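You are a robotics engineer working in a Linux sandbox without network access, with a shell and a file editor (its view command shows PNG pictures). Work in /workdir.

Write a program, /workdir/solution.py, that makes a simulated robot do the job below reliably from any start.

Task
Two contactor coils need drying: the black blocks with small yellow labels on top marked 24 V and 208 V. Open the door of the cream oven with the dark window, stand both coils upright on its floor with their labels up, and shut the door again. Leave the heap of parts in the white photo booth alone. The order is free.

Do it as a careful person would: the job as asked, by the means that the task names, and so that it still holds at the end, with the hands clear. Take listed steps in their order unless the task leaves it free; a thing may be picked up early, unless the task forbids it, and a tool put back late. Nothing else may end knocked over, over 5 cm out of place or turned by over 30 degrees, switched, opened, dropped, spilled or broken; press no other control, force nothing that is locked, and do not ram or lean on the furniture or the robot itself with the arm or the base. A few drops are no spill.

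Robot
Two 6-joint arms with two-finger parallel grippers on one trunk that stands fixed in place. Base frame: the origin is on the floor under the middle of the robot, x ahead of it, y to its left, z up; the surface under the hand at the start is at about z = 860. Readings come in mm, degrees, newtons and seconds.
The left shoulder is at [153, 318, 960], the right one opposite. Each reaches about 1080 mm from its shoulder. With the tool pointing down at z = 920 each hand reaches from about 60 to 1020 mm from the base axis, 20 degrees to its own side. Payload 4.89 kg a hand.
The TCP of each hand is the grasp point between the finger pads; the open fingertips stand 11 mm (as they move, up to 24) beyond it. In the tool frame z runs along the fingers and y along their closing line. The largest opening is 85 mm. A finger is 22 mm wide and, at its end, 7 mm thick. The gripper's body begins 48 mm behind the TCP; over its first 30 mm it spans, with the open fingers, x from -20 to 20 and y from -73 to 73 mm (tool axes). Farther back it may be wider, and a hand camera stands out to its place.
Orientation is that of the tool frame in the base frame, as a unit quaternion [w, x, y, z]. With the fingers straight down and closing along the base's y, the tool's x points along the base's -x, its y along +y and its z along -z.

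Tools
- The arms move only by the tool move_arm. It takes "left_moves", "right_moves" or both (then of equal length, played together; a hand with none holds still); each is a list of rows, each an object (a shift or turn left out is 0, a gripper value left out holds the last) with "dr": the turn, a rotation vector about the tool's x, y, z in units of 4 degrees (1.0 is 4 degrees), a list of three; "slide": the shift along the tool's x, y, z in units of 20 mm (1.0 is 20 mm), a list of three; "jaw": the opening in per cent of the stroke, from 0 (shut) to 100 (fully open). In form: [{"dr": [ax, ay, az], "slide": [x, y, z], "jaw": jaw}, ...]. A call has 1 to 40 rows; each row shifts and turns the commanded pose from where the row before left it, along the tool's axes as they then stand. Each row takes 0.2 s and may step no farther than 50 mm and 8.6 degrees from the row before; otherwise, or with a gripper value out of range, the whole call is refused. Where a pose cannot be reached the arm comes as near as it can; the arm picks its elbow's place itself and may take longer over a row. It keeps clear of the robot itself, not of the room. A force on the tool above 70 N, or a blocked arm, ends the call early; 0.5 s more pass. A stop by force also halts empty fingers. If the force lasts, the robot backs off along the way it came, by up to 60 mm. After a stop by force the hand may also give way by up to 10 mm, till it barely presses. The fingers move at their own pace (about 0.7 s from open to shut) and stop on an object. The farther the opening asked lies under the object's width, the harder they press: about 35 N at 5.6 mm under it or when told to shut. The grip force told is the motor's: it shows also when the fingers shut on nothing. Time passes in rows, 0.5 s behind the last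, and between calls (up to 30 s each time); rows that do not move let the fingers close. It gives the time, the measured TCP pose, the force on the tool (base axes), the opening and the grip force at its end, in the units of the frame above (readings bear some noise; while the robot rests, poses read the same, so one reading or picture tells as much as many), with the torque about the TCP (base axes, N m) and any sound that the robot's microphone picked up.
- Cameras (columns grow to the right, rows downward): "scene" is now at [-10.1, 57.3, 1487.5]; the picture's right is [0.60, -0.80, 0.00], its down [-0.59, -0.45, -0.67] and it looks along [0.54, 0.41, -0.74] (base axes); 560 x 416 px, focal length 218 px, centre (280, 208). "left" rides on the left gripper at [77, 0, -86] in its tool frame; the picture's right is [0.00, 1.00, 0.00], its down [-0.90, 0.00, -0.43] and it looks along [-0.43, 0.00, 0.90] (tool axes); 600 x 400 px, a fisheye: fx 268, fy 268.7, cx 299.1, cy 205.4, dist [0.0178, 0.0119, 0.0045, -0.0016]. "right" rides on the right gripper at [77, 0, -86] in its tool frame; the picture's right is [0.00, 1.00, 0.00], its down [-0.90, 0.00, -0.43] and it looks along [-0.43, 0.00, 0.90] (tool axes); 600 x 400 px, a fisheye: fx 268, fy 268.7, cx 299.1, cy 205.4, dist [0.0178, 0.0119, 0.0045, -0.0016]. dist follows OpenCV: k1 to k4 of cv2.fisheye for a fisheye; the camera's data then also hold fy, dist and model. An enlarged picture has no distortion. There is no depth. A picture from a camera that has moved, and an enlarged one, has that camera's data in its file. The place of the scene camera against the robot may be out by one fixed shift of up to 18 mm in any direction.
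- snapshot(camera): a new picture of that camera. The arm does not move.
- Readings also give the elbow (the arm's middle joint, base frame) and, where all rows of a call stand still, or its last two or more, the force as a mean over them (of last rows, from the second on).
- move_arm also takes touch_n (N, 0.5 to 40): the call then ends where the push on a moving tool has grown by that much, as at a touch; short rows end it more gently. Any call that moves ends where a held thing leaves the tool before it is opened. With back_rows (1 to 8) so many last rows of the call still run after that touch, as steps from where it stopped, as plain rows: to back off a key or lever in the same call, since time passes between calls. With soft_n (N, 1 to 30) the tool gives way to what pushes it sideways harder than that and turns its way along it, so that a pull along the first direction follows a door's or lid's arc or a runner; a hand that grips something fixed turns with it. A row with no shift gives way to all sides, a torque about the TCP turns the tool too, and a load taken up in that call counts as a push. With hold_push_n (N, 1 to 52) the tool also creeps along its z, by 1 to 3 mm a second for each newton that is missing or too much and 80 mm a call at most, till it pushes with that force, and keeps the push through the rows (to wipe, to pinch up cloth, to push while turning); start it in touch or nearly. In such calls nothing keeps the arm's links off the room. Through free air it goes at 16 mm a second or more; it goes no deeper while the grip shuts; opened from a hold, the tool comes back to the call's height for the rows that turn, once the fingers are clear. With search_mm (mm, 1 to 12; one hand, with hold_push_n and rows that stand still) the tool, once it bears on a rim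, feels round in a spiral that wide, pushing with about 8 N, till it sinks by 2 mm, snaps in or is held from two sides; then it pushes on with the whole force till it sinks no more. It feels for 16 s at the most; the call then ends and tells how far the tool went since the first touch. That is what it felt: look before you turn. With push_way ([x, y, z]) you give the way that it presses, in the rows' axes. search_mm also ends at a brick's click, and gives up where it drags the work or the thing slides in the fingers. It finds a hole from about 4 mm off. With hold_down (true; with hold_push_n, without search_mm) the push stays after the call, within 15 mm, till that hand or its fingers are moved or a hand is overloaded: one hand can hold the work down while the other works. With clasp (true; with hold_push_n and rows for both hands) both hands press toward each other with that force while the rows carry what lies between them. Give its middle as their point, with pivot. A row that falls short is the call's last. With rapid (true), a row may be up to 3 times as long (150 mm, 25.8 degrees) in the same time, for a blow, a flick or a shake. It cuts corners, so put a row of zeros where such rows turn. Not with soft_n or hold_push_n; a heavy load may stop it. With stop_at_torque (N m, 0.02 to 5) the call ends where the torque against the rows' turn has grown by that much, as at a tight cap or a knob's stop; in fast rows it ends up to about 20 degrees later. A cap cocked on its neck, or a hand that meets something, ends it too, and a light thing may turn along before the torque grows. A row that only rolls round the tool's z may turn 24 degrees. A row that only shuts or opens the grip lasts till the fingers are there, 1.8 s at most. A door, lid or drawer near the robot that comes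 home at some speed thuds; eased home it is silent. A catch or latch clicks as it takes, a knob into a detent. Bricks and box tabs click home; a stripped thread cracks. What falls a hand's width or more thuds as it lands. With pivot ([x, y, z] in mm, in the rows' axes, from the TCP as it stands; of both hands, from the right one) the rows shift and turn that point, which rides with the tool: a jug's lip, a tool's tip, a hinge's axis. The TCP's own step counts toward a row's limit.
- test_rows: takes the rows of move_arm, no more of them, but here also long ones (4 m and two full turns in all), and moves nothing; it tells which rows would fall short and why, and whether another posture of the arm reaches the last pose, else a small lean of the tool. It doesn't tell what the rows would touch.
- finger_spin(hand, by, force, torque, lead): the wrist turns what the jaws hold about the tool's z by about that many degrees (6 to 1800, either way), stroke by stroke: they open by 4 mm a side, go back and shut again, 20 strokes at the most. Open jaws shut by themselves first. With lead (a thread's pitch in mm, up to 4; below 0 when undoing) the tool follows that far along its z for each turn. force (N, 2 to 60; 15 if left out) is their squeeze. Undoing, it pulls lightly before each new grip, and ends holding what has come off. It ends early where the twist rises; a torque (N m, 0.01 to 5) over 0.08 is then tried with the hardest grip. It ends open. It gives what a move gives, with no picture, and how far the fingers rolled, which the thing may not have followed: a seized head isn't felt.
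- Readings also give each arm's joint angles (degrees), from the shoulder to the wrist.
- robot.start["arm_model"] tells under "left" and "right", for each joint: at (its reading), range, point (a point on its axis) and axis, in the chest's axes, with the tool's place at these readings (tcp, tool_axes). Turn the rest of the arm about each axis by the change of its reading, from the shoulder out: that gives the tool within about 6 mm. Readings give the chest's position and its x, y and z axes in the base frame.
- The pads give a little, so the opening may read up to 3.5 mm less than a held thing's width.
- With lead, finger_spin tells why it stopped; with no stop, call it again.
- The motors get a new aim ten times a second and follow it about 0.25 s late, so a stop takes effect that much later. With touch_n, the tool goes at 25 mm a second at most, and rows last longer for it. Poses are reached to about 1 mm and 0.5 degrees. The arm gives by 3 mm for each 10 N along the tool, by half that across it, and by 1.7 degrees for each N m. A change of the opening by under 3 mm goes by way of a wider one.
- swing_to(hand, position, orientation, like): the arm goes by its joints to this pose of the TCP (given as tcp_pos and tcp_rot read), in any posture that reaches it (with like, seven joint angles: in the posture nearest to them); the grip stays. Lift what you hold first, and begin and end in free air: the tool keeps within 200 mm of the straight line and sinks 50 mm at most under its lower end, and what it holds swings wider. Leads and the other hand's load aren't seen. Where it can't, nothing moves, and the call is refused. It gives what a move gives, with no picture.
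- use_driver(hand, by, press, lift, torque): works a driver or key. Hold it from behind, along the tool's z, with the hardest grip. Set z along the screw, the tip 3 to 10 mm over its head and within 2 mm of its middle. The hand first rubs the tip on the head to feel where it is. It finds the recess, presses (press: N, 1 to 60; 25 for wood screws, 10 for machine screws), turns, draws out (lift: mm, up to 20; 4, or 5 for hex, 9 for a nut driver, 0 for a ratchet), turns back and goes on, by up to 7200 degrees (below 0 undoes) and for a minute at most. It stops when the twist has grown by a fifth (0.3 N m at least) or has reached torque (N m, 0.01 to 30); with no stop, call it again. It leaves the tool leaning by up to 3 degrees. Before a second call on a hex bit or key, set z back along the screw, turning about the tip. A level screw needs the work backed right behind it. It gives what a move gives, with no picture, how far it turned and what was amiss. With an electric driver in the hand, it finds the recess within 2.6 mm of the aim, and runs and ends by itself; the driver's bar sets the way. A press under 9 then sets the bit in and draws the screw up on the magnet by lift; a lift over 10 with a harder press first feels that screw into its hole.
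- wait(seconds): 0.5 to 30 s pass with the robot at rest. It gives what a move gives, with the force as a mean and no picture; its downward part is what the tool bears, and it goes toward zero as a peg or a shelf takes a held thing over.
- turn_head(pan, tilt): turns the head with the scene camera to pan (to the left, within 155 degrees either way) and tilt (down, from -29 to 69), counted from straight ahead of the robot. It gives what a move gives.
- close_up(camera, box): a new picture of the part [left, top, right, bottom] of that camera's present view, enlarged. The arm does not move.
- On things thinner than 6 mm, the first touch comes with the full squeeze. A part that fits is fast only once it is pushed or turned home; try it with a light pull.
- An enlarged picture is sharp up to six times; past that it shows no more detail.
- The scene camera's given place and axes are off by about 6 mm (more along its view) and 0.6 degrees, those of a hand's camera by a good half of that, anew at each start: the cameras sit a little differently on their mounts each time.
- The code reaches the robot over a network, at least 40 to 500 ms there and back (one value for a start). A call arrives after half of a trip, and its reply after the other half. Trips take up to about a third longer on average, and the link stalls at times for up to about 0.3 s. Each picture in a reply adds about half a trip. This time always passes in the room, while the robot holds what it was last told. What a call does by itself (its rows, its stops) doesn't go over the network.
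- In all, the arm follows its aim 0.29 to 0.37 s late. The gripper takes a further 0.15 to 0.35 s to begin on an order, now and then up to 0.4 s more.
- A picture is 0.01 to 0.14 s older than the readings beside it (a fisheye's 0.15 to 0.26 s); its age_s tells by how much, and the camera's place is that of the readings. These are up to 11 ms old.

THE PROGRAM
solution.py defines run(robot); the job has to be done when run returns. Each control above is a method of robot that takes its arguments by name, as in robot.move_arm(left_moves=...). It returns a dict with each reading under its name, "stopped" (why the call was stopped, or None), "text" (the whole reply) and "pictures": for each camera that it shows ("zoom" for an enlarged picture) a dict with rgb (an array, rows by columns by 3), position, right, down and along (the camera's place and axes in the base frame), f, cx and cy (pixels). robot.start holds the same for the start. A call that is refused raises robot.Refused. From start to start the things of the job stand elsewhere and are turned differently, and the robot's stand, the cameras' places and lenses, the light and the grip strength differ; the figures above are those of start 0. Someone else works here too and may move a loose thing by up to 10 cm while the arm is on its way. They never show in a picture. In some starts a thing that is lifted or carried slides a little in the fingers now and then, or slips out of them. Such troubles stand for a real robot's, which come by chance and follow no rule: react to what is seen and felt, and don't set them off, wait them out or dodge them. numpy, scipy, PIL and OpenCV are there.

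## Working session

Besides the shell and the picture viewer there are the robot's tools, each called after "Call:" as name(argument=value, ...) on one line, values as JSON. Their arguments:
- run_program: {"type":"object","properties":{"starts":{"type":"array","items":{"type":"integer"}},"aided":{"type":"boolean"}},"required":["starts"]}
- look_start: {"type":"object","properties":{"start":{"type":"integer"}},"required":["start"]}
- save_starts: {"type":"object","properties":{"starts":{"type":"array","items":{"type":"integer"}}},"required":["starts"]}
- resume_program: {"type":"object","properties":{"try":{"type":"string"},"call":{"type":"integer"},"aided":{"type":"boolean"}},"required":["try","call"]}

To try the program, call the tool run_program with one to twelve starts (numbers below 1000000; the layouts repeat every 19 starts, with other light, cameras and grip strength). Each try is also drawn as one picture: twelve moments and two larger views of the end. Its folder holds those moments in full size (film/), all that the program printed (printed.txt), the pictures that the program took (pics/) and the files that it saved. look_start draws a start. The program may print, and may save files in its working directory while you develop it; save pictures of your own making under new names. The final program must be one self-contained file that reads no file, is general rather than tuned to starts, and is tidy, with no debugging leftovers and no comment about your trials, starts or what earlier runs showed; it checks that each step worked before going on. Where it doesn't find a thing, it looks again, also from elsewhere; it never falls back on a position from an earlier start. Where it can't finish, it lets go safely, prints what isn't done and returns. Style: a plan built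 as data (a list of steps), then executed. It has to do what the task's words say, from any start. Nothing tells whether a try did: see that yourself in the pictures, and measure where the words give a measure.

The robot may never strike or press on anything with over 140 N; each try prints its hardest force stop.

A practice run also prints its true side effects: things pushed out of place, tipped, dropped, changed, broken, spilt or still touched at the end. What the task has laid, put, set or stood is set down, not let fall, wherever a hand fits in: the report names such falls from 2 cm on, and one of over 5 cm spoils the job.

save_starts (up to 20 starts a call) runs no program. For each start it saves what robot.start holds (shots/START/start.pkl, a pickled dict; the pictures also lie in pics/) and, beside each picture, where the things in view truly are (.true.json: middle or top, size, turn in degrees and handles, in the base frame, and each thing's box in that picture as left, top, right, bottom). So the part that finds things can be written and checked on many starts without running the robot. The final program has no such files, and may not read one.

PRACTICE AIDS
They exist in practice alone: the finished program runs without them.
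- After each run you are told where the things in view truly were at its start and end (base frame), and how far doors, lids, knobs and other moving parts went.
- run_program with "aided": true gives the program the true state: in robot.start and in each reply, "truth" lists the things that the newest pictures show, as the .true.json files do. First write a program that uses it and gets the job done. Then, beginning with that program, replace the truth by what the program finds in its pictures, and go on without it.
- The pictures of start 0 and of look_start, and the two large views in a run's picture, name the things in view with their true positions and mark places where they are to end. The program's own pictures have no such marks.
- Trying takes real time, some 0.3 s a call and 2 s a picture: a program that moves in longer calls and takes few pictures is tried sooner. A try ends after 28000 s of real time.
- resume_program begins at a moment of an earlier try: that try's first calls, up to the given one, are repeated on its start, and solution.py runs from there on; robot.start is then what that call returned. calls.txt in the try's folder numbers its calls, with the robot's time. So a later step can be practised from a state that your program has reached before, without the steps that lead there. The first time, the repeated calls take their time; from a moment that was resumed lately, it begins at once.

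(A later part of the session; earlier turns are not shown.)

```bash
cd /workdir && cat build.sh && ./build.sh && wc -l solution.py clean.py && ls && sed -n 1,330p solution.py
```

```text
#!/bin/sh
cd /workdir
cat src/a_geom.py src/b_plan.py src/c_see.py src/d_hand.py src/e_work.py src/f_job.py > clean.py
cat clean.py "$@" > solution.py
python -m pyflakes clean.py 2>/dev/null; python -c "import solution" && wc -l solution.py
1377 solution.py
  1377 solution.py
  1377 clean.py
  2754 total
build.sh
clean.py
cs.py
e1.py
e2.py
e3.py
ed.py
exp0.py
head.py
lay.py
mont.py
o1.txt
o2.txt
p1.txt
p2.txt
p_lie.txt
p_move.txt
pics
recs.py
runs
rv.py
shots
solution.py
src
src_old
src_v2
src_v3
start0
summ.py
t_bare.py
t_ch.py
t_cl.py
t_cl2.py
t_coil.py
t_crop.py
t_edge.py
t_feas.py
t_head.py
t_held.py
t_ins.py
t_k2.py
t_k3.py
t_knock.py
t_mask.py
t_misc.py
t_model.py
t_mv.py
t_oven.py
t_pert.py
t_plan.py
t_replay.py
t_see.py
t_side.py
t_slots.py
t_sv.py
tri.py
"""Open the coil dryer, stand both contactor coils on its floor and shut it again.

Lengths are in mm and angles in degrees. A hand pose is [x, y, z, heading, pitch]: the
fingers point along the heading, pitched below the level, and close along a level line.
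"""
from contextlib import suppress
from dataclasses import dataclass
from functools import partial
from itertools import product

import cv2
import numpy as np
from scipy import ndimage
from scipy.sparse.csgraph import dijkstra
from scipy.spatial.transform import Rotation

TABLE = 860.0
UP = np.array([0.0, 0.0, 1.0])
STROKE = 85.0
COIL = np.array([52.0, 21.0, 71.0])
CORNERS = np.array(list(product((-1.0, 1.0), repeat=3)))

# The oven in its own frame: origin under the hinge, x into the chamber, y to the left.
OVEN_FRONT, OVEN_FLOOR = 12.0, 40.0
OVEN_WALLS = [((12, -300, 0), (242, 0, 40)), ((12, -300, 210), (242, 0, 234)),
              ((12, -300, 0), (242, -214, 234)), ((12, -16, 0), (242, 0, 234)),
              ((225, -300, 0), (242, 0, 234))]
OVEN_CONTROLS = ((-14, -278, 40), (12, -240, 146))
OVEN_VENT = ((175, -130, 232), (210, -95, 256))
DOOR_LEAF = ((-7, -218, 35), (10, 0, 222))
DOOR_HANDLE = ((-44, -204, 74), (-7, -192, 184))
HANDLE_BAR = np.array([-38.0, -198.0, 128.0])
DOOR_WIDE = 106.0


class Trouble(Exception):
    """A step did not come out as it should."""


class NoWay(Trouble):
    """There is no room for a move, and the hand has stayed where it was."""


# ---------------------------------------------------------------- geometry

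def wrap(angle, period=360.0):
    return (angle + period / 2) % period - period / 2


def length(v):
    return np.sqrt(np.sum(v * v, axis=-1))


def unit(v):
    return v / np.maximum(length(v), 1e-9)[..., None]


def level(heading):
    a = np.radians(heading)
    return np.stack([np.cos(a), np.sin(a), np.zeros_like(a)], axis=-1)


def heading_of(direction):
    return np.degrees(np.arctan2(direction[1], direction[0]))


def spin(angle):
    """Rotation matrices about the vertical."""
    x = level(np.asarray(angle, float))
    return np.stack([x, np.cross(UP, x), np.broadcast_to(UP, x.shape)], axis=-1)


def tool_axes(pose):
    pose = np.asarray(pose, float)
    pitch = np.radians(pose[..., 4:5])
    z = level(pose[..., 3]) * np.cos(pitch) - UP * np.sin(pitch)
    y = level(pose[..., 3] + 90)
    return np.stack([np.cross(y, z), y, z], axis=-1)


def hand_pose(point, heading, pitch):
    return np.array([*point, heading, pitch], float)


def shifted(pose, by):
    return pose + np.array([*by, 0.0, 0.0])


def backed(pose, distance):
    return shifted(pose, -distance * tool_axes(pose)[:, 2])


def span(a, b):
    """Roughly how far any part of the hand travels between two poses."""
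    return length((b - a) * [1, 1, 1, 4, 4])


def trace(poses, step=8.0):
    """Closely spaced poses along the straight legs between the given ones."""
    legs = [np.linspace(a, b, int(span(a, b) / step) + 2) for a, b in zip(poses, poses[1:])]
    return np.concatenate(legs) if legs else np.array(poses)


def beads(a, b, radius, count):
    """A row of spheres (x, y, z, r) from a to b."""
    t = np.linspace(0, 1, count)[:, None]
    centres = np.asarray(a, float)[..., None, :] * (1 - t) + np.asarray(b, float)[..., None, :] * t
    return np.concatenate([centres, np.full(centres.shape[:-1] + (1,), float(radius))], axis=-1)


@dataclass
class Box:
    centre: np.ndarray
    axes: np.ndarray
    half: np.ndarray

    def distance(self, points):
        beyond = np.abs((points - self.centre) @ self.axes) - self.half
        return length(np.maximum(beyond, 0)) + np.minimum(beyond.max(axis=-1), 0)

    def corners(self):
        return self.centre + (CORNERS * self.half) @ self.axes.T

    @property
    def bottom(self):
        return self.corners()[:, 2].min()

    @property
    def tilt(self):
        return np.degrees(np.arccos(np.clip(self.axes[2, 2], -1, 1)))

    def spheres(self, radius=3.0):
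        """Small spheres that outline the box."""
        ticks = [np.linspace(radius - h, h - radius, int(h / 9) + 2) for h in self.half]
        points = self.centre + np.array(list(product(*ticks))) @ self.axes.T
        return np.c_[points, np.full(len(points), radius + 1)]

    def grown(self, margin):
        return Box(self.centre, self.axes, self.half + margin)

    def settled(self, floor):
        """The box resting on a floor, on the side that is nearest to it."""
        side = np.argmax(np.abs(self.axes[2]))
        turn = np.cross(self.axes[:, side] * np.sign(self.axes[2, side]), UP)
        axes = Rotation.from_rotvec(turn).as_matrix() @ self.axes
        return Box(np.append(self.centre[:2], floor + self.half[side]), axes, self.half)

    def seen_from(self, pose):
        """The box in the tool's frame."""
        axes = tool_axes(pose)
        return Box((self.centre - pose[:3]) @ axes, axes.T @ self.axes, self.half)

    def carried_to(self, pose):
        """A box given in the tool's frame, in the base frame."""
        axes = tool_axes(pose)
        return Box(pose[:3] + axes @ self.centre, axes @ self.axes, self.half)


@dataclass
class Oven:
    hinge: np.ndarray
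    yaw: float
    door: float = 0.0

    def point(self, local, swing=0.0):
        return self.hinge + np.asarray(local, float) @ spin(self.yaw - swing).T

    def local(self, points):
        return (points - self.hinge) @ spin(self.yaw)

    def box(self, bounds, swing=0.0):
        low, high = np.array(bounds, float)
        return Box(self.point((low + high) / 2, swing), spin(self.yaw - swing), (high - low) / 2)

    def body(self):
        return [self.box(b) for b in OVEN_WALLS + [OVEN_CONTROLS, OVEN_VENT]]

    def leaf(self):
        return [self.box(DOOR_LEAF, self.door), self.box(DOOR_HANDLE, self.door)]

    def door_would_hit(self, thing):
        points = thing.spheres()[:, :3]
        return any(self.box(DOOR_LEAF, swing).distance(points).min() < 12 for swing in np.arange(0, DOOR_WIDE, 4))

    def holds(self, coil):
        """Whether the coil stands upright on the floor, well behind the door."""
        return coil.tilt < 10 and coil.bottom > TABLE + OVEN_FLOOR / 2 and self.local(coil.corners())[:, 0].min() > 20


# ---------------------------------------------------------------- the robot's shape

def gripper_spheres(opening):
    """The gripper with its camera, in the tool's frame."""
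    half = opening / 2
    knuckle = -77.5 + np.sqrt(57.5 ** 2 - (half - 5.7) ** 2)
    elbow = np.array([55 + 0.17 * half, -63.5 - 0.56 * half])
    parts = [beads((0, 0, -103), (0, 0, -140), 40, 3), beads((0, -24, -86), (0, 24, -86), 22, 3),
             beads((80, 0, -103), (45, 0, -118), 17, 3)]
    for s in (-1, 1):
        parts.append(beads((-52, s * 10, -88), (-52, s * 10, -116), 6, 3))
        for x in (-6, 6):
            parts.append(beads((x, s * (half + 5), knuckle + 39.5), (x, s * (half + 7), knuckle + 9), 6, 4))
        for x in (-10, 10):
            parts.append(beads((x, s * (half + 8), knuckle - 3), (x, s * 13, -66), 9, 4))
        parts.append(beads((0, s * (half + 21), knuckle - 7), (0, s * (elbow[0] - 4), elbow[1]), 13, 4))
    return np.concatenate(parts)


class Arm:
    """Inverse kinematics of one arm in its elbow-up, wrist-down posture."""

    def __init__(self, name, start):
        model = start["arm_model"][name]
        used = [0, 1, 3, 4, 5, 6]
        base, shoulder, elbow, fore, wrist1, flange = np.array(model["point"])[used]
        across = np.array(model["axis"][1])
        self.name = name
        self.base = base + start["chest position"]
        self.offsets = np.array([shoulder - base, elbow - shoulder, wrist1 - fore]) @ across
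        self.side = np.sign(self.offsets[0])
        self.upper = length(elbow - shoulder - self.offsets[1] * across)
        self.fore = length(fore - elbow)
        self.wrist = abs((flange - wrist1) @ model["axis"][5])
        self.hand = abs((model["tcp"] - wrist1) @ model["axis"][6])
        self.limits = np.array(model["range"])[used] + [6, -6]
        self.limits[2, 0], self.limits[4] = 20, (18, 162)

    def solve(self, poses):
        """Whether the poses are in reach, and the spheres of the upper and the lower arm."""
        axes = tool_axes(poses)
        x, z = axes[..., 0], axes[..., 2]
        wrist2 = poses[:, :3] - self.hand * z
        out = wrist2 - self.base
        lean = self.offsets.sum() / np.maximum(length(out[:, :2]), 1.0)
        heading = np.degrees(np.arctan2(out[:, 1], out[:, 0]) - np.arcsin(np.clip(lean, -1, 1)))
        ahead, across = level(heading), level(heading + 90)
        link = unit(np.cross(z, across))
        wrist1 = wrist2 - self.wrist * link
        reach, rise = np.sum((wrist1 - self.base) * ahead, axis=1), wrist1[:, 2] - self.base[2]
        bend = (reach ** 2 + rise ** 2 - self.upper ** 2 - self.fore ** 2) / (2 * self.upper * self.fore)
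        q3 = np.arccos(np.clip(bend, -1, 1))
        q2 = np.arctan2(reach, rise) - np.arctan2(self.fore * np.sin(q3), self.upper + self.fore * np.cos(q3))
        q4 = q2 + q3 + np.arctan2(link[:, 2], np.sum(link * ahead, axis=1))
        q5 = np.arccos(np.clip(self.side * np.sum(z * across, axis=1), -1, 1))
        q6 = np.arctan2(self.side * np.sum(np.cross(x, link) * z, axis=1), -np.sum(x * link, axis=1))
        joints = np.c_[self.side * heading, np.degrees(np.c_[q2, q3, q4, q5, q6])]
        fits = np.all((joints > self.limits[:, 0]) & (joints < self.limits[:, 1]), axis=1)
        fits &= (np.abs(lean) < 0.75) & (np.abs(poses[:, 3] - heading) < 180)

        base = np.broadcast_to(self.base, wrist1.shape)
        shoulder = base + self.offsets[0] * across
        elbow = shoulder + self.upper * (ahead * np.sin(q2)[:, None] + UP * np.cos(q2)[:, None])
        crook = elbow + self.offsets[1] * across
        fore = wrist1 - self.offsets[2] * across
        upper = [beads(base, base - 140 * UP, 66, 3), beads(shoulder, elbow, 62, 8), beads(crook, crook, 62, 1)]
        lower = [beads(crook, fore, 68, 10), beads(fore, wrist1, 50, 5),
                 beads(wrist1 - 20 * link, wrist2, 48, 4), beads(wrist2 - 20 * z, wrist2 + 70 * z, 46, 4)]
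        return fits, joints, np.concatenate(upper, axis=1), np.concatenate(lower, axis=1)

    def spheres(self, pose, opening):
        """The whole arm at one pose."""
        upper, lower = self.solve(pose[None])[2:]
        return np.concatenate([upper[0], lower[0], attach(gripper_spheres(opening), pose[None])[0]])


def attach(spheres, poses):
    centres = poses[:, None, :3] + spheres[:, :3] @ tool_axes(poses).transpose(0, 2, 1)
    return np.concatenate([centres, np.broadcast_to(spheres[:, 3:], centres.shape[:2] + (1,))], axis=-1)


def gap_between(a, b):
    """The least gap between two sets of spheres, for each pose."""
    a, b = a[..., :, None, :], b[..., None, :, :]
    return (length(a[..., :3] - b[..., :3]) - a[..., 3] - b[..., 3]).min(axis=(-2, -1))


# ---------------------------------------------------------------- planning

TRUNK = Box(np.array([-100.0, 0.0, 1200.0]), np.eye(3), np.array([160.0, 130.0, 420.0]))
OUT_OF_REACH = -1000.0
HOVER, CARRY = 7.0, 22.0
RANDOM = np.random.default_rng(0)


@dataclass
class Room:
    """All that one arm has to keep clear of."""
    arm: Arm
    boxes: list
    other_arm: np.ndarray
    clutter: object = None

    def gaps(self, poses, opening, load=None, floor=TABLE):
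        """The least gap to anything, for each pose. A load is a box in the tool's frame."""
        fits, _, upper, lower = self.arm.solve(poses)
        result = np.full(len(poses), OUT_OF_REACH)
        if not fits.any():
            return result
        poses, upper, lower = poses[fits], upper[fits], lower[fits]
        hand = attach(gripper_spheres(opening), poses)
        forearm, outline = lower[:, :10], np.concatenate([lower[:, 10::2], hand[:, ::3]], axis=1)
        own = [gap_between(outline, upper) - 10, gap_between(outline, self.other_arm[::2]) - 35,
               gap_between(forearm[:, 1::2], self.other_arm[::2]) - 25, gap_between(hand[:, ::3], forearm),
               (np.concatenate([lower, hand], axis=1) @ [0, 0, 1, -1]).min(axis=1) - TABLE]
        parts = [upper[:, 6:], lower, hand]
        if load is not None:
            parts.append(attach(load.spheres(), poses))
            own.append((parts[-1] @ [0, 0, 1, -1]).min(axis=1) - floor)
        result[fits] = np.min(own + [self.gaps_of(np.concatenate(parts, axis=1)).min(axis=1)], axis=0)
        return result

    def gaps_of(self, spheres):
        centres = spheres[..., :3]
        gaps = [box.distance(centres) for box in self.boxes + [TRUNK]]
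        if self.clutter is not None:
            gaps.append(self.clutter.distance(centres))
        return np.min(gaps, axis=0) - spheres[..., 3]

    def gap(self, poses, opening, load=None, floor=TABLE):
        return self.gaps(trace(poses), opening, load, floor).min()

    def route(self, start, goal, opening, load=None, margin=20.0):
        """Poses that lead from start to goal, or None. A load is carried low."""
        ends = self.gaps(np.array([start, goal]), opening, load)
        if ends[1] < 0:
            return None
        ends[0] = max(ends[0], -15.0) if ends[0] > OUT_OF_REACH else margin

        def free(poses):
            need = np.minimum(ends[0] - 2 + 0.1 * span(poses, start), ends[1] - 2 + 0.1 * span(poses, goal))
```

```bash
cd /workdir && sed -n 330,800p solution.py
```

```text
            need = np.minimum(ends[0] - 2 + 0.1 * span(poses, start), ends[1] - 2 + 0.1 * span(poses, goal))
            return (self.gaps(poses, opening, load) >= np.minimum(need, margin)) | (span(poses, start) < 1)

        if free(trace([start, goal], 12)).all():
            return [start, goal]
        for spread in (0.6, 1.3):
            nodes = start + RANDOM.random((450, 1)) * (goal - start)
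            nodes[:, :2] += RANDOM.normal(0, 130 * spread, (450, 2))
            nodes[:, 2] += RANDOM.random(450) ** 2 * 330 * spread
            nodes[:, 3] += RANDOM.normal(0, 30 * spread, 450)
            if load is None:
                nodes[:, 4] += RANDOM.random(450) * (90 - nodes[:, 4])
            raised = [shifted(end, h * UP) for end in (start, goal) for h in (25, 50, 90, 150, 230)]
            nodes = np.concatenate([raised, nodes])
            nodes = np.concatenate([[start, goal], nodes[free(nodes)][:160]])
            cost = span(nodes[:, None], nodes[None])
            if load is not None:
                height = np.maximum(nodes[:, 2] - max(start[2], goal[2]), 0)
                cost *= 1 + (height[:, None] + height[None]) / 80
            cost += 60
            checked = set()
            while len(checked) < 350:
                total, before = dijkstra(cost, indices=0, return_predecessors=True)
                if not np.isfinite(total[1]):
                    break
                chain = [1]
                while chain[0] != 0:
                    chain.insert(0, before[chain[0]])
                for leg in zip(chain, chain[1:]):
                    if leg not in checked:
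                        checked.add(leg)
                        if not free(trace(nodes[list(leg)], 12)).all():
                            cost[leg] = np.inf
                            break
                else:
                    return list(nodes[chain])
        return None


def handle_pose(oven, swing, slant, pitch):
    """The hand on the door's handle, its heading slanted against the door's normal."""
    return backed(hand_pose(oven.point(HANDLE_BAR, swing), oven.yaw - swing + slant, pitch), 4)


def resting_pose(load, point, heading, pitch):
    """The hand's pose at which its load stands on the given point."""
    box = load.carried_to(hand_pose(np.zeros(3), heading, pitch))
    return hand_pose(point - np.array([*box.centre[:2], box.bottom]), heading, pitch)


def upright_pitch(load):
    """The hand's pitch at which its load has the label up."""
    return np.degrees(np.arctan2(-load.axes[2, 2], -load.axes[0, 2]))


def way_out(pose, floor):
    """The hand's way from a grasp to where it is clear of the coil. Under the oven's roof it keeps low."""
    if floor < TABLE + OVEN_FLOOR / 2:
        return [pose, backed(pose, 100)]
    return [pose, shifted(pose, 3 * UP - 30 * level(pose[3])), shifted(pose, 25 * UP - 95 * level(pose[3]))]


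class Grasp:
    """The hand on a resting coil. A slanted hand takes it by its near half, so as not to go deep into the oven."""

    def __init__(self, coil, heading, pitch):
        sin, cos = np.sin(np.radians(pitch)), np.cos(np.radians(pitch))
        top = coil.corners()[:, 2].max()
        height = max(top - (32 if pitch < 50 else 17), coil.bottom + 24 * sin + 11 * abs(cos) + 4)
        point = coil.centre + 10 * coil.axes[:, 2] - 20 * cos * level(heading)
        self.pose = hand_pose([*point[:2], height], heading, pitch)
        self.load = coil.seen_from(self.pose)
        self.width = COIL[np.argmax(np.abs(self.load.axes[1]))]
        on_table = coil.bottom < TABLE + OVEN_FLOOR / 2
        self.opening = min(self.width + (30 if on_table else 20), STROKE)
        self.way_in = way_out(self.pose, coil.bottom)[::-1]
        self.lifted = shifted(self.pose, (CARRY if on_table else HOVER) * UP)


# ---------------------------------------------------------------- pictures

def tint_of(rgb, usable):
    """The colours against the picture's typical one. An overexposed channel counts as the brightest."""
    clipped = rgb > 246
    exposed = usable & ~clipped.any(axis=2)
    if not exposed.any():
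        return np.ones_like(rgb)
    cast = np.median(rgb[exposed], axis=0) + 1
    tint = rgb / (cast / cast.mean() * (np.median(rgb[usable]) + 1))
    return np.where(clipped, tint.max(axis=2, keepdims=True), tint)


class View:
    """A picture with its camera. Parts hidden by the given spheres count for nothing."""

    def __init__(self, picture, shift=0.0, blocked_by=()):
        self.rgb = picture["rgb"].astype(np.float32)
        self.position = np.array(picture["position"], float) + shift
        self.axes = np.array([picture["right"], picture["down"], picture["along"]], float).T
        self.focal = np.array([picture["f"], picture.get("fy", picture["f"])])
        self.centre = np.array([picture["cx"], picture["cy"]]) - 0.5
        self.dist = picture["dist"] if picture.get("model") == "fisheye" else None
        self.blurred = {}
        self.usable = np.ones(self.rgb.shape[:2], np.uint8)
        if self.dist is not None:
            rows, columns = np.indices(self.usable.shape)
            self.usable[np.hypot(columns - self.centre[0], rows - self.centre[1]) > 1.1 * self.focal[0]] = 0
        self.usable[[0, -1]] = self.usable[:, [0, -1]] = 0
        turns = np.linspace(0, 2 * np.pi, 12, endpoint=False)[:, None]
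        for *centre, radius in blocked_by:
            ray = centre - self.position
            if unit(ray) @ self.axes[:, 2] > 0.3 and length(ray) > radius + 15:
                a = unit(np.cross(ray, self.axes[:, 1]))
                rim = centre + (radius + 4) * (a * np.cos(turns) + np.cross(unit(ray), a) * np.sin(turns))
                self.fill(self.usable, rim, 0)
        self.tint = tint_of(self.rgb, self.usable > 0)

    def project(self, points):
        local = (points - self.position) @ self.axes
        flat = local[..., :2] / np.maximum(local[..., 2:], 1e-3)
        if self.dist is not None:
            radius = length(flat)[..., None] + 1e-9
            angle = np.minimum(np.arctan(radius), 1.5)
            flat = flat / radius * angle * np.polyval([*self.dist[::-1], 1], angle ** 2)
        return self.centre + self.focal * flat

    def fill(self, mask, points, value):
        cv2.fillConvexPoly(mask, cv2.convexHull(np.rint(self.project(points)).clip(-3e4, 3e4).astype(np.int32)), value)

    def cover(self, boxes, margin):
        """The pixels on which the boxes appear."""
        mask = np.zeros_like(self.usable)
        for box in boxes:
            self.fill(mask, box.grown(margin).spheres(0)[:, :3], 1)
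        return mask > 0

    @staticmethod
    def pick(image, pixels):
        """The image's nearest values at the pixels."""
        at = np.clip(np.rint(pixels), 0, np.array(image.shape[1::-1]) - 1).astype(int)
        return image[at[..., 1], at[..., 0]]

    def brightness(self, pixels, blur):
        blur = max(round(blur * 2) / 2, 0.5)
        if blur not in self.blurred:
            self.blurred[blur] = cv2.GaussianBlur(self.rgb.mean(axis=2), (0, 0), blur)
        places = np.moveaxis(pixels[..., ::-1], -1, 0)
        return ndimage.map_coordinates(self.blurred[blur], places, order=1, mode="nearest")

    def contrast(self, points, along, outward, reach, radius=0.0):
        """How much darker it is inside each edge than outside (-1 to 1), and whether it is in sight.

        The two sides are compared `reach` pixels from the edge; a radius makes the edge a rod's outline."""
        ray = points - self.position
        normal = unit(np.cross(along, ray))
        normal *= np.sign(np.sum(normal * outward, axis=-1, keepdims=True))
        edge, step = points + normal * radius, normal * (reach * length(ray) / self.focal[0])[..., None]
        inner, outer = self.project(edge - step), self.project(edge + step)
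        dark, light = self.brightness(inner, reach / 2), self.brightness(outer, reach / 2)
        seen = self.pick(self.usable, inner) & self.pick(self.usable, outer)
        return np.tanh(4 * (light - dark) / (light + dark + 12)), seen


def lattice(centre, steps, counts):
    """Trials around a centre: so many steps to each side, for each figure."""
    return centre + np.array(list(product(*[np.arange(-c, c + 1) * s for s, c in zip(steps, counts)])))


def best_of(score, trials, reach):
    scores = np.concatenate([score(trials[i:i + 1500], reach) for i in range(0, len(trials), 1500)])
    return trials[np.argmax(scores)], scores.max()


def search(score, trials, steps, reaches):
    """The best of the trials, improved by smaller and smaller steps. Returns it with its score."""
    guess, value = best_of(score, trials, reaches[0])
    steps = np.array(steps, float)
    for reach in reaches:
        for _ in range(12):
            better, value = best_of(score, lattice(guess, steps, (steps > 0).astype(int)), reach)
            if np.allclose(better, guess):
                break
            guess = better
        steps /= 2
    return guess, value


def edge_samples(segments):
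    """Rows of point, direction, outward direction and radius along (from, to, outward, radius, count)."""
    rows = []
    for a, b, outward, radius, count in segments:
        a, b = np.array(a, float), np.array(b, float)
        rows += [[*(a + (b - a) * (i + 0.5) / count), *unit(b - a), *outward, radius] for i in range(count)]
    return np.array(rows)


def edges_score(view, edges, origins, axes, reach):
    """The mean contrast of a set of edges, for each of several places and turns."""
    offsets, along, outward = [edges[:, i:i + 3] @ axes.transpose(0, 2, 1) for i in (0, 3, 6)]
    value, seen = view.contrast(origins[:, None] + offsets, along, outward, reach, edges[:, 9:])
    return (value * seen).sum(axis=1) / np.maximum(seen.sum(axis=1), 0.6 * len(edges))


def camera_offset(picture, point, axes, opening):
    """How far the hand's camera sits from its given place (tool axes), told by the open fingers."""
    view, y = View(picture), opening / 2
    edges = edge_samples([segment for s in (-1, 1) for segment in (
        ((-11, s * y, -24), (-11, s * y, 4), (-1, -s, 0), 0, 10),
        ((-5, s * y, 11), (5, s * y, 11), (0, -s, 1), 0, 8),
        ((10, s * (y + 1), 8.5), (10, s * (y + 6), 8.5), (1, 0, 1), 0, 5),
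        ((11, s * (y + 7.5), -10), (11, s * (y + 7.5), 3), (1, s, 0), 0, 6))])

    def score(trials, reach):
        return edges_score(view, edges, point - trials @ axes.T, axes[None], reach)

    return search(score, lattice(0, (2, 2, 2), (6, 6, 6)), (2, 2, 2), (6, 4, 2, 1.5))


# ---------------------------------------------------------------- seeing the oven

# Edges that are darker inside. The door: window, handle bar, lower and upper rim.
DOOR_EDGES = edge_samples([
    ((1, -165, 88), (1, -165, 172), (0, -1, 0), 0, 8), ((9, -34.7, 88), (9, -34.7, 120), (0, 1, 0), 0, 2),
    ((9, -155, 74.5), (9, -45, 74.5), (0, 0, -1), 0, 8), ((-7, -155, 184.2), (-7, -65, 184.2), (0, 0, 1), 0, 8),
    ((-38, -198, 88), (-38, -198, 168), (0, -1, 0), 4.1, 9), ((-38, -198, 88), (-38, -198, 168), (0, 1, 0), 4.1, 9),
    ((-7, -210, 38.3), (-7, -10, 38.3), (0, 0, 1), 0, 6), ((-7, -210, 220.2), (-7, -90, 220.2), (0, 0, 1), 0, 4)])
# The body: display, foot, corner and upper rim.
FRONT_EDGES = edge_samples([
    ((12, -288, 179), (12, -288, 196), (0, -1, 0), 0, 3), ((12, -223.3, 179), (12, -223.3, 196), (0, 1, 0), 0, 3),
    ((12, -285, 177.3), (12, -227, 177.3), (0, 0, -1), 0, 5), ((12, -285, 197.9), (12, -227, 197.9), (0, 0, 1), 0, 5),
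    ((14, -295, 0), (14, -225, 0), (0, 0, -1), 0, 4), ((14, -297.5, 0), (14, -297.5, 90), (0, -1, 0), 0, 3),
    ((12, -260, 229.7), (12, -40, 229.7), (0, 0, 1), 0, 7)])
WINDOW_FRAME_DISPLAY = np.array([[0, -100, 130], [0, -100, 205], [12, -258, 190]])


def oven_score(view, trials, reach):
    """Trials are rows of the hinge's x, y and z and the yaw."""
    return np.mean([edges_score(view, edges, trials[:, :3], spin(trials[:, 3]), reach)
                    for edges in (DOOR_EDGES, FRONT_EDGES)], axis=0)


def spot_oven(view):
    """The most oven-like place in the whole picture, with its score."""
    trials = lattice([850, 100, TABLE, 0], (12, 7, 0, 15), (32, 110, 0, 2))
    pixels = view.project(trials[:, None, :3] + WINDOW_FRAME_DISPLAY @ spin(trials[:, 3]).transpose(0, 2, 1))
    window, frame, display = view.brightness(pixels, 1).T
    trials = trials[view.pick(view.usable, pixels).all(axis=1) & (np.maximum(window, display) < 0.9 * frame)]
    if not len(trials):
        return None, 0.0
    (x, y, _, yaw), value = search(partial(oven_score, view), trials, (6, 4, 4, 6), (2, 1.5, 1))
    return Oven(np.array([x, y, TABLE]), yaw), value


def fit_oven(view, oven):
    """The shut oven's place near a rough guess, with its score."""
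    trials = lattice([*oven.hinge, oven.yaw], (7, 5, 5, 4), (7, 8, 1, 2))
    (x, y, _, yaw), value = search(partial(oven_score, view), trials, (4, 4, 4, 2), (6, 4, 2.5, 1.5, 1.5))
    return Oven(np.array([x, y, TABLE]), yaw), value


def fit_door(view, oven):
    """How far the door stands open, with the fit's score."""
    def score(trials, reach):
        return edges_score(view, DOOR_EDGES, oven.hinge[None], spin(oven.yaw - trials[:, 0]), reach)

    (swing,), value = search(score, np.arange(-2, 112.0)[:, None], (0.6,), (3, 2, 1.5))
    return swing, value


def table_edges(view, oven):
    """The table's front and left edge in the oven's frame, from the head's view."""
    trials = lattice([*oven.hinge, oven.yaw], (5, 4, 5, 0), (8, 8, 5, 0))
    seen, _ = search(partial(oven_score, view), trials, (2, 2, 2, 0), (1.5, 1))
    axes, found = spin([oven.yaw]), []
    for a, b, inward, places in (((0, -600, 0), (0, -50, 0), (1, 0, 0), np.arange(-800, -250, 3.0)),
                                 ((-400, 0, 0), (-50, 0, 0), (0, -1, 0), np.arange(300, 0, -3.0))):
        origins = seen[:3] + places[:, None] * np.abs(inward) @ axes[0].T
        steps = edges_score(view, edge_samples([(a, b, inward, 0, 40)]), origins, axes, 2.5)
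        found.append(places[np.argmax(steps) if steps.max() > 0.25 else 0])
    return found


# ---------------------------------------------------------------- seeing coils and other things

def coil_edges():
    """The edges of a coil about its middle. Its foot is a little narrower than its head."""
    segments = []
    for x, y in product((-1, 1), repeat=2):
        segments += [((24 * x, 10.1 * y, -34), (24 * x, 10.1 * y, -5), (x, y, 0), 0, 5),
                     ((25.6 * x, 10.1 * y, -2), (25.6 * x, 10.1 * y, 29), (x, y, 0), 0, 4)]
    for s, (half, z, end) in product((-1, 1), ((24, -34.6, -1), (25.2, 30.4, 1))):
        segments += [((-half, 10.1 * s, z), (half, 10.1 * s, z), (0, s, end), 0, 6),
                     ((half * s, -10, z), (half * s, 10, z), (s, 0, end), 0, 3)]
    return edge_samples(segments)


COIL_EDGES = coil_edges()
LABEL = lattice([0, 0, COIL[2] / 2], (1.2, 1.2, 0), (10, 8, 0))
WINDOW = lattice([0, 0, -19.5], (1.5, 0, 1.5), (7, 0, 4))
# A coil stands, lies flat or lies on its narrow side.
POSTURES = Rotation.from_rotvec([[0, 0, 0], [90, 0, 0], [0, 90, 0]], degrees=True).as_matrix()
CELL = 5.0


def outline_score(views, centres, axes, reach):
    """How well a dark coil's outline fits the views, for each of several places and turns. Reach in mm."""
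    offsets, along, outward = [COIL_EDGES[:, i:i + 3] @ axes.transpose(0, 2, 1) for i in (0, 3, 6)]
    points = centres[:, None] + offsets
    total = in_sight = whole = 0.0
    for view in views:
        ray = unit(points - view.position)
        facing = (ray @ axes) * COIL_EDGES[:, 6:9]
        weight = (facing.min(axis=-1) < 0) * (facing.max(axis=-1) > 0) * length(np.cross(along, ray))
        pixels = reach * view.focal[0] / length(centres.mean(axis=0) - view.position)
        value, seen = view.contrast(points, along, outward, pixels)
        total = total + (value * weight * seen).sum(axis=1)
        in_sight, whole = in_sight + (weight * seen).sum(axis=1), whole + weight.sum(axis=1)
    return total / np.maximum(in_sight, 0.5 * whole)


def fit_coil(views, coil, doubt, turn, reaches):
    """A coil that rests as the given one does, within so many mm and degrees of it. Returns it with its score."""
    def score(trials, reach):
        return outline_score(views, coil.centre + trials * [1, 1, 0], spin(trials[:, 2]) @ coil.axes, reach)

    steps = reaches[0] * np.array([1, 1, 3])
    trials = lattice(0, steps, np.rint([doubt, doubt, turn] / steps))
    (x, y, yaw), value = search(score, trials, steps / 2 * [1, 1, turn > 0], reaches)
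    return Box(coil.centre + [x, y, 0], spin(yaw) @ coil.axes, COIL / 2), value


def fit_any_coil(views, point, doubt, reaches):
    """The standing or lying coil that fits best near a point of its floor, with its score."""
    guesses = [Box(point + np.abs(axes[2]) @ COIL / 2 * UP, axes, COIL / 2) for axes in POSTURES]
    return max((fit_coil(views, guess, doubt, 90, reaches) for guess in guesses), key=lambda fit: fit[1])


def fit_slide(view, coil, heading):
    """How far a held coil has slid ahead, to the left and up in the fingers, with the fit's score."""
    def score(trials, reach):
        return outline_score([view], coil.centre + trials @ spin(heading).T, coil.axes[None], reach)

    return search(score, lattice([0, 0, -20], (4, 0, 2), (5, 0, 14)), (1, 1, 1), (2, 1, 0.5))


def yellowness(view, points):
    pixels = view.project(points)
    red, green, blue = np.moveaxis(view.pick(view.tint, pixels), -1, 0)
    return (np.minimum(red, 1.3 * green) - blue) / (red + 0.15) * view.pick(view.usable, pixels)


def label_strength(views, coil):
    """How yellow the coil's top is, in the view that shows it best."""
    points = coil.centre + LABEL @ coil.axes.T
    facing = [view for view in views if unit(view.position - points[0]) @ coil.axes[:, 2] > 0.2]
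    return max((np.percentile(yellowness(view, points), 85) for view in facing), default=0.0)


def window_strength(views, coil):
    """How much brighter the window in the coil's foot is than the same place in its head."""
    def brightest(view, points):
        return np.percentile(view.pick(view.tint, view.project(coil.centre + points @ coil.axes.T)).mean(axis=-1), 80)

    facing = [view for view in views if abs(unit(view.position - coil.centre) @ coil.axes[:, 1]) > 0.85]
    return max((brightest(view, WINDOW) - brightest(view, -WINDOW) for view in facing), default=0.0)


def likeness(views, coil):
    """How clearly the views show a label at the block's head or a window in its foot."""
    return max(label_strength(views, coil), window_strength(views, coil) / 2)


def labels_at(views, points):
    """The places in a level grid of points at which all views show a yellow label, the clearest first."""
    yellow = np.min([ndimage.gaussian_filter(yellowness(view, points).clip(0), 3) for view in views], axis=0)
    peaks = (yellow == ndimage.maximum_filter(yellow, 21)) & (yellow > 0.11)
    return points[peaks][np.argsort(-yellow[peaks])]


def dark_spots(views, points, count):
    """The places in a level grid of points that look most like a small dark thing from everywhere."""
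    dark = seen = 0.0
    for view in views:
        pixels = view.project(points)
        usable = view.pick(view.usable, pixels)
        dark = dark + np.clip((0.65 - view.pick(view.tint, pixels).max(axis=-1)) / 0.3, 0, 1) * usable
        seen = seen + usable
    dark = dark / np.maximum(seen, 2)
    blob = ndimage.gaussian_filter(dark, 8 / CELL) - ndimage.gaussian_filter(dark, 30 / CELL)
    peaks = (blob == ndimage.maximum_filter(blob, int(36 / CELL))) & (blob > 0.15)
    return points[peaks][np.argsort(-blob[peaks])[:count]]


def patches_over(mask, size):
    """The connected parts of a mask that have more than so many pixels."""
    parts, _ = ndimage.label(mask)
    return (np.bincount(parts.ravel()) > size)[parts] & mask


def bare_table(view):
    """The pixels that show a wide, plain, grey surface, shaded or not."""
    grey = cv2.medianBlur(view.tint.mean(axis=2), 5)
    colour = np.ptp(cv2.GaussianBlur(view.tint, (0, 0), 1.0), axis=2)
    slope = np.hypot(*np.gradient(np.log(cv2.GaussianBlur(grey, (0, 0), 0.8) + 0.05)))
    glare = cv2.medianBlur(view.rgb.max(axis=2), 5) > 245
    things = (grey < 0.42) | (colour > 0.16 * grey + 0.03) | (slope > 0.06) | (glare & ~patches_over(glare, 3000))
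    return patches_over(ndimage.binary_opening(~things, np.ones((7, 7))), 1500)


def disc(size):
    return cv2.getStructuringElement(cv2.MORPH_ELLIPSE, (size, size))


class Clutter:
    """The room that other things take up on the table: whatever no view sees past.

    The grid holds points of the table in the oven's frame, a cell apart."""

    def __init__(self, views, oven, grid, coils):
        self.oven, self.low = oven, grid[0, 0] + CELL * UP
        layers = np.arange(CELL, 150, CELL)
        points = oven.point(grid[:, :, None] + layers[:, None] * UP)
        free, votes = np.zeros(points.shape[:3], bool), 0
        for view in views:
            known, fixed = view.cover(coils, 4), view.cover(oven.body() + oven.leaf(), 4)
            pixels = view.project(points)
            free |= view.pick(bare_table(view) & ~fixed & ~known & (view.usable > 0), pixels)
            votes = votes + view.pick(np.where(known, -1, ~fixed) * view.usable, pixels)
        solid = ~free & (votes >= 0)
        for box in oven.body() + oven.leaf():
            solid[Box(np.append(box.centre[:2], TABLE), box.axes, box.half).distance(points[:, :, 0]) < 16] = False
        heights = ndimage.grey_opening(np.cumprod(solid, axis=2).sum(axis=2) * CELL, 2)
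        # Glass shows the table through it, so what seems to float beside a tall thing belongs to that thing.
        beside = ndimage.grey_dilation(heights * (heights > 50), footprint=disc(15))
        lids = (solid * (votes >= 2) * layers * (layers < np.minimum(1.3 * beside[..., None], 110))).max(axis=2)
        self.heights = ndimage.grey_closing(np.maximum(heights, ndimage.grey_opening(lids, 2)), footprint=disc(7))
        taken = layers <= self.heights[..., None]
        self.field = ndimage.distance_transform_edt(~taken, sampling=CELL) if taken.any() else taken + 1000.0

    def distance(self, points):
        cells = (self.oven.local(points) - self.low) / CELL
        inside = np.clip(cells, 0, np.array(self.field.shape) - 1)
        near = ndimage.map_coordinates(self.field, np.moveaxis(inside, -1, 0), order=1)
        return np.hypot(near, CELL * length(cells - inside)) - CELL / 2


# ---------------------------------------------------------------- one hand

class Hand:
    """One arm of the robot with its camera: where it is, and the calls that move it."""

    def __init__(self, robot, name):
        self.robot, self.name = robot, name
        self.arm = Arm(name, robot.start)
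        self.reply = robot.start
        self.opening = self.width
        self.commanded = point, axes = self.place
        self.trail = [self.pose]
        self.camera = View(robot.start["pictures"][name])
        self.camera.position, self.camera.axes = (self.camera.position - point) @ axes, axes.T @ self.camera.axes
        self.camera_offset = np.zeros(3)

    @property
    def place(self):
        w, x, y, z = self.reply[self.name + "_tcp_rot"]
        return np.array(self.reply[self.name + "_tcp_pos"], float), Rotation.from_quat([x, y, z, w]).as_matrix()

    @property
    def pose(self):
        point, axes = self.place
        heading = heading_of(axes[:, 1]) - 90
```

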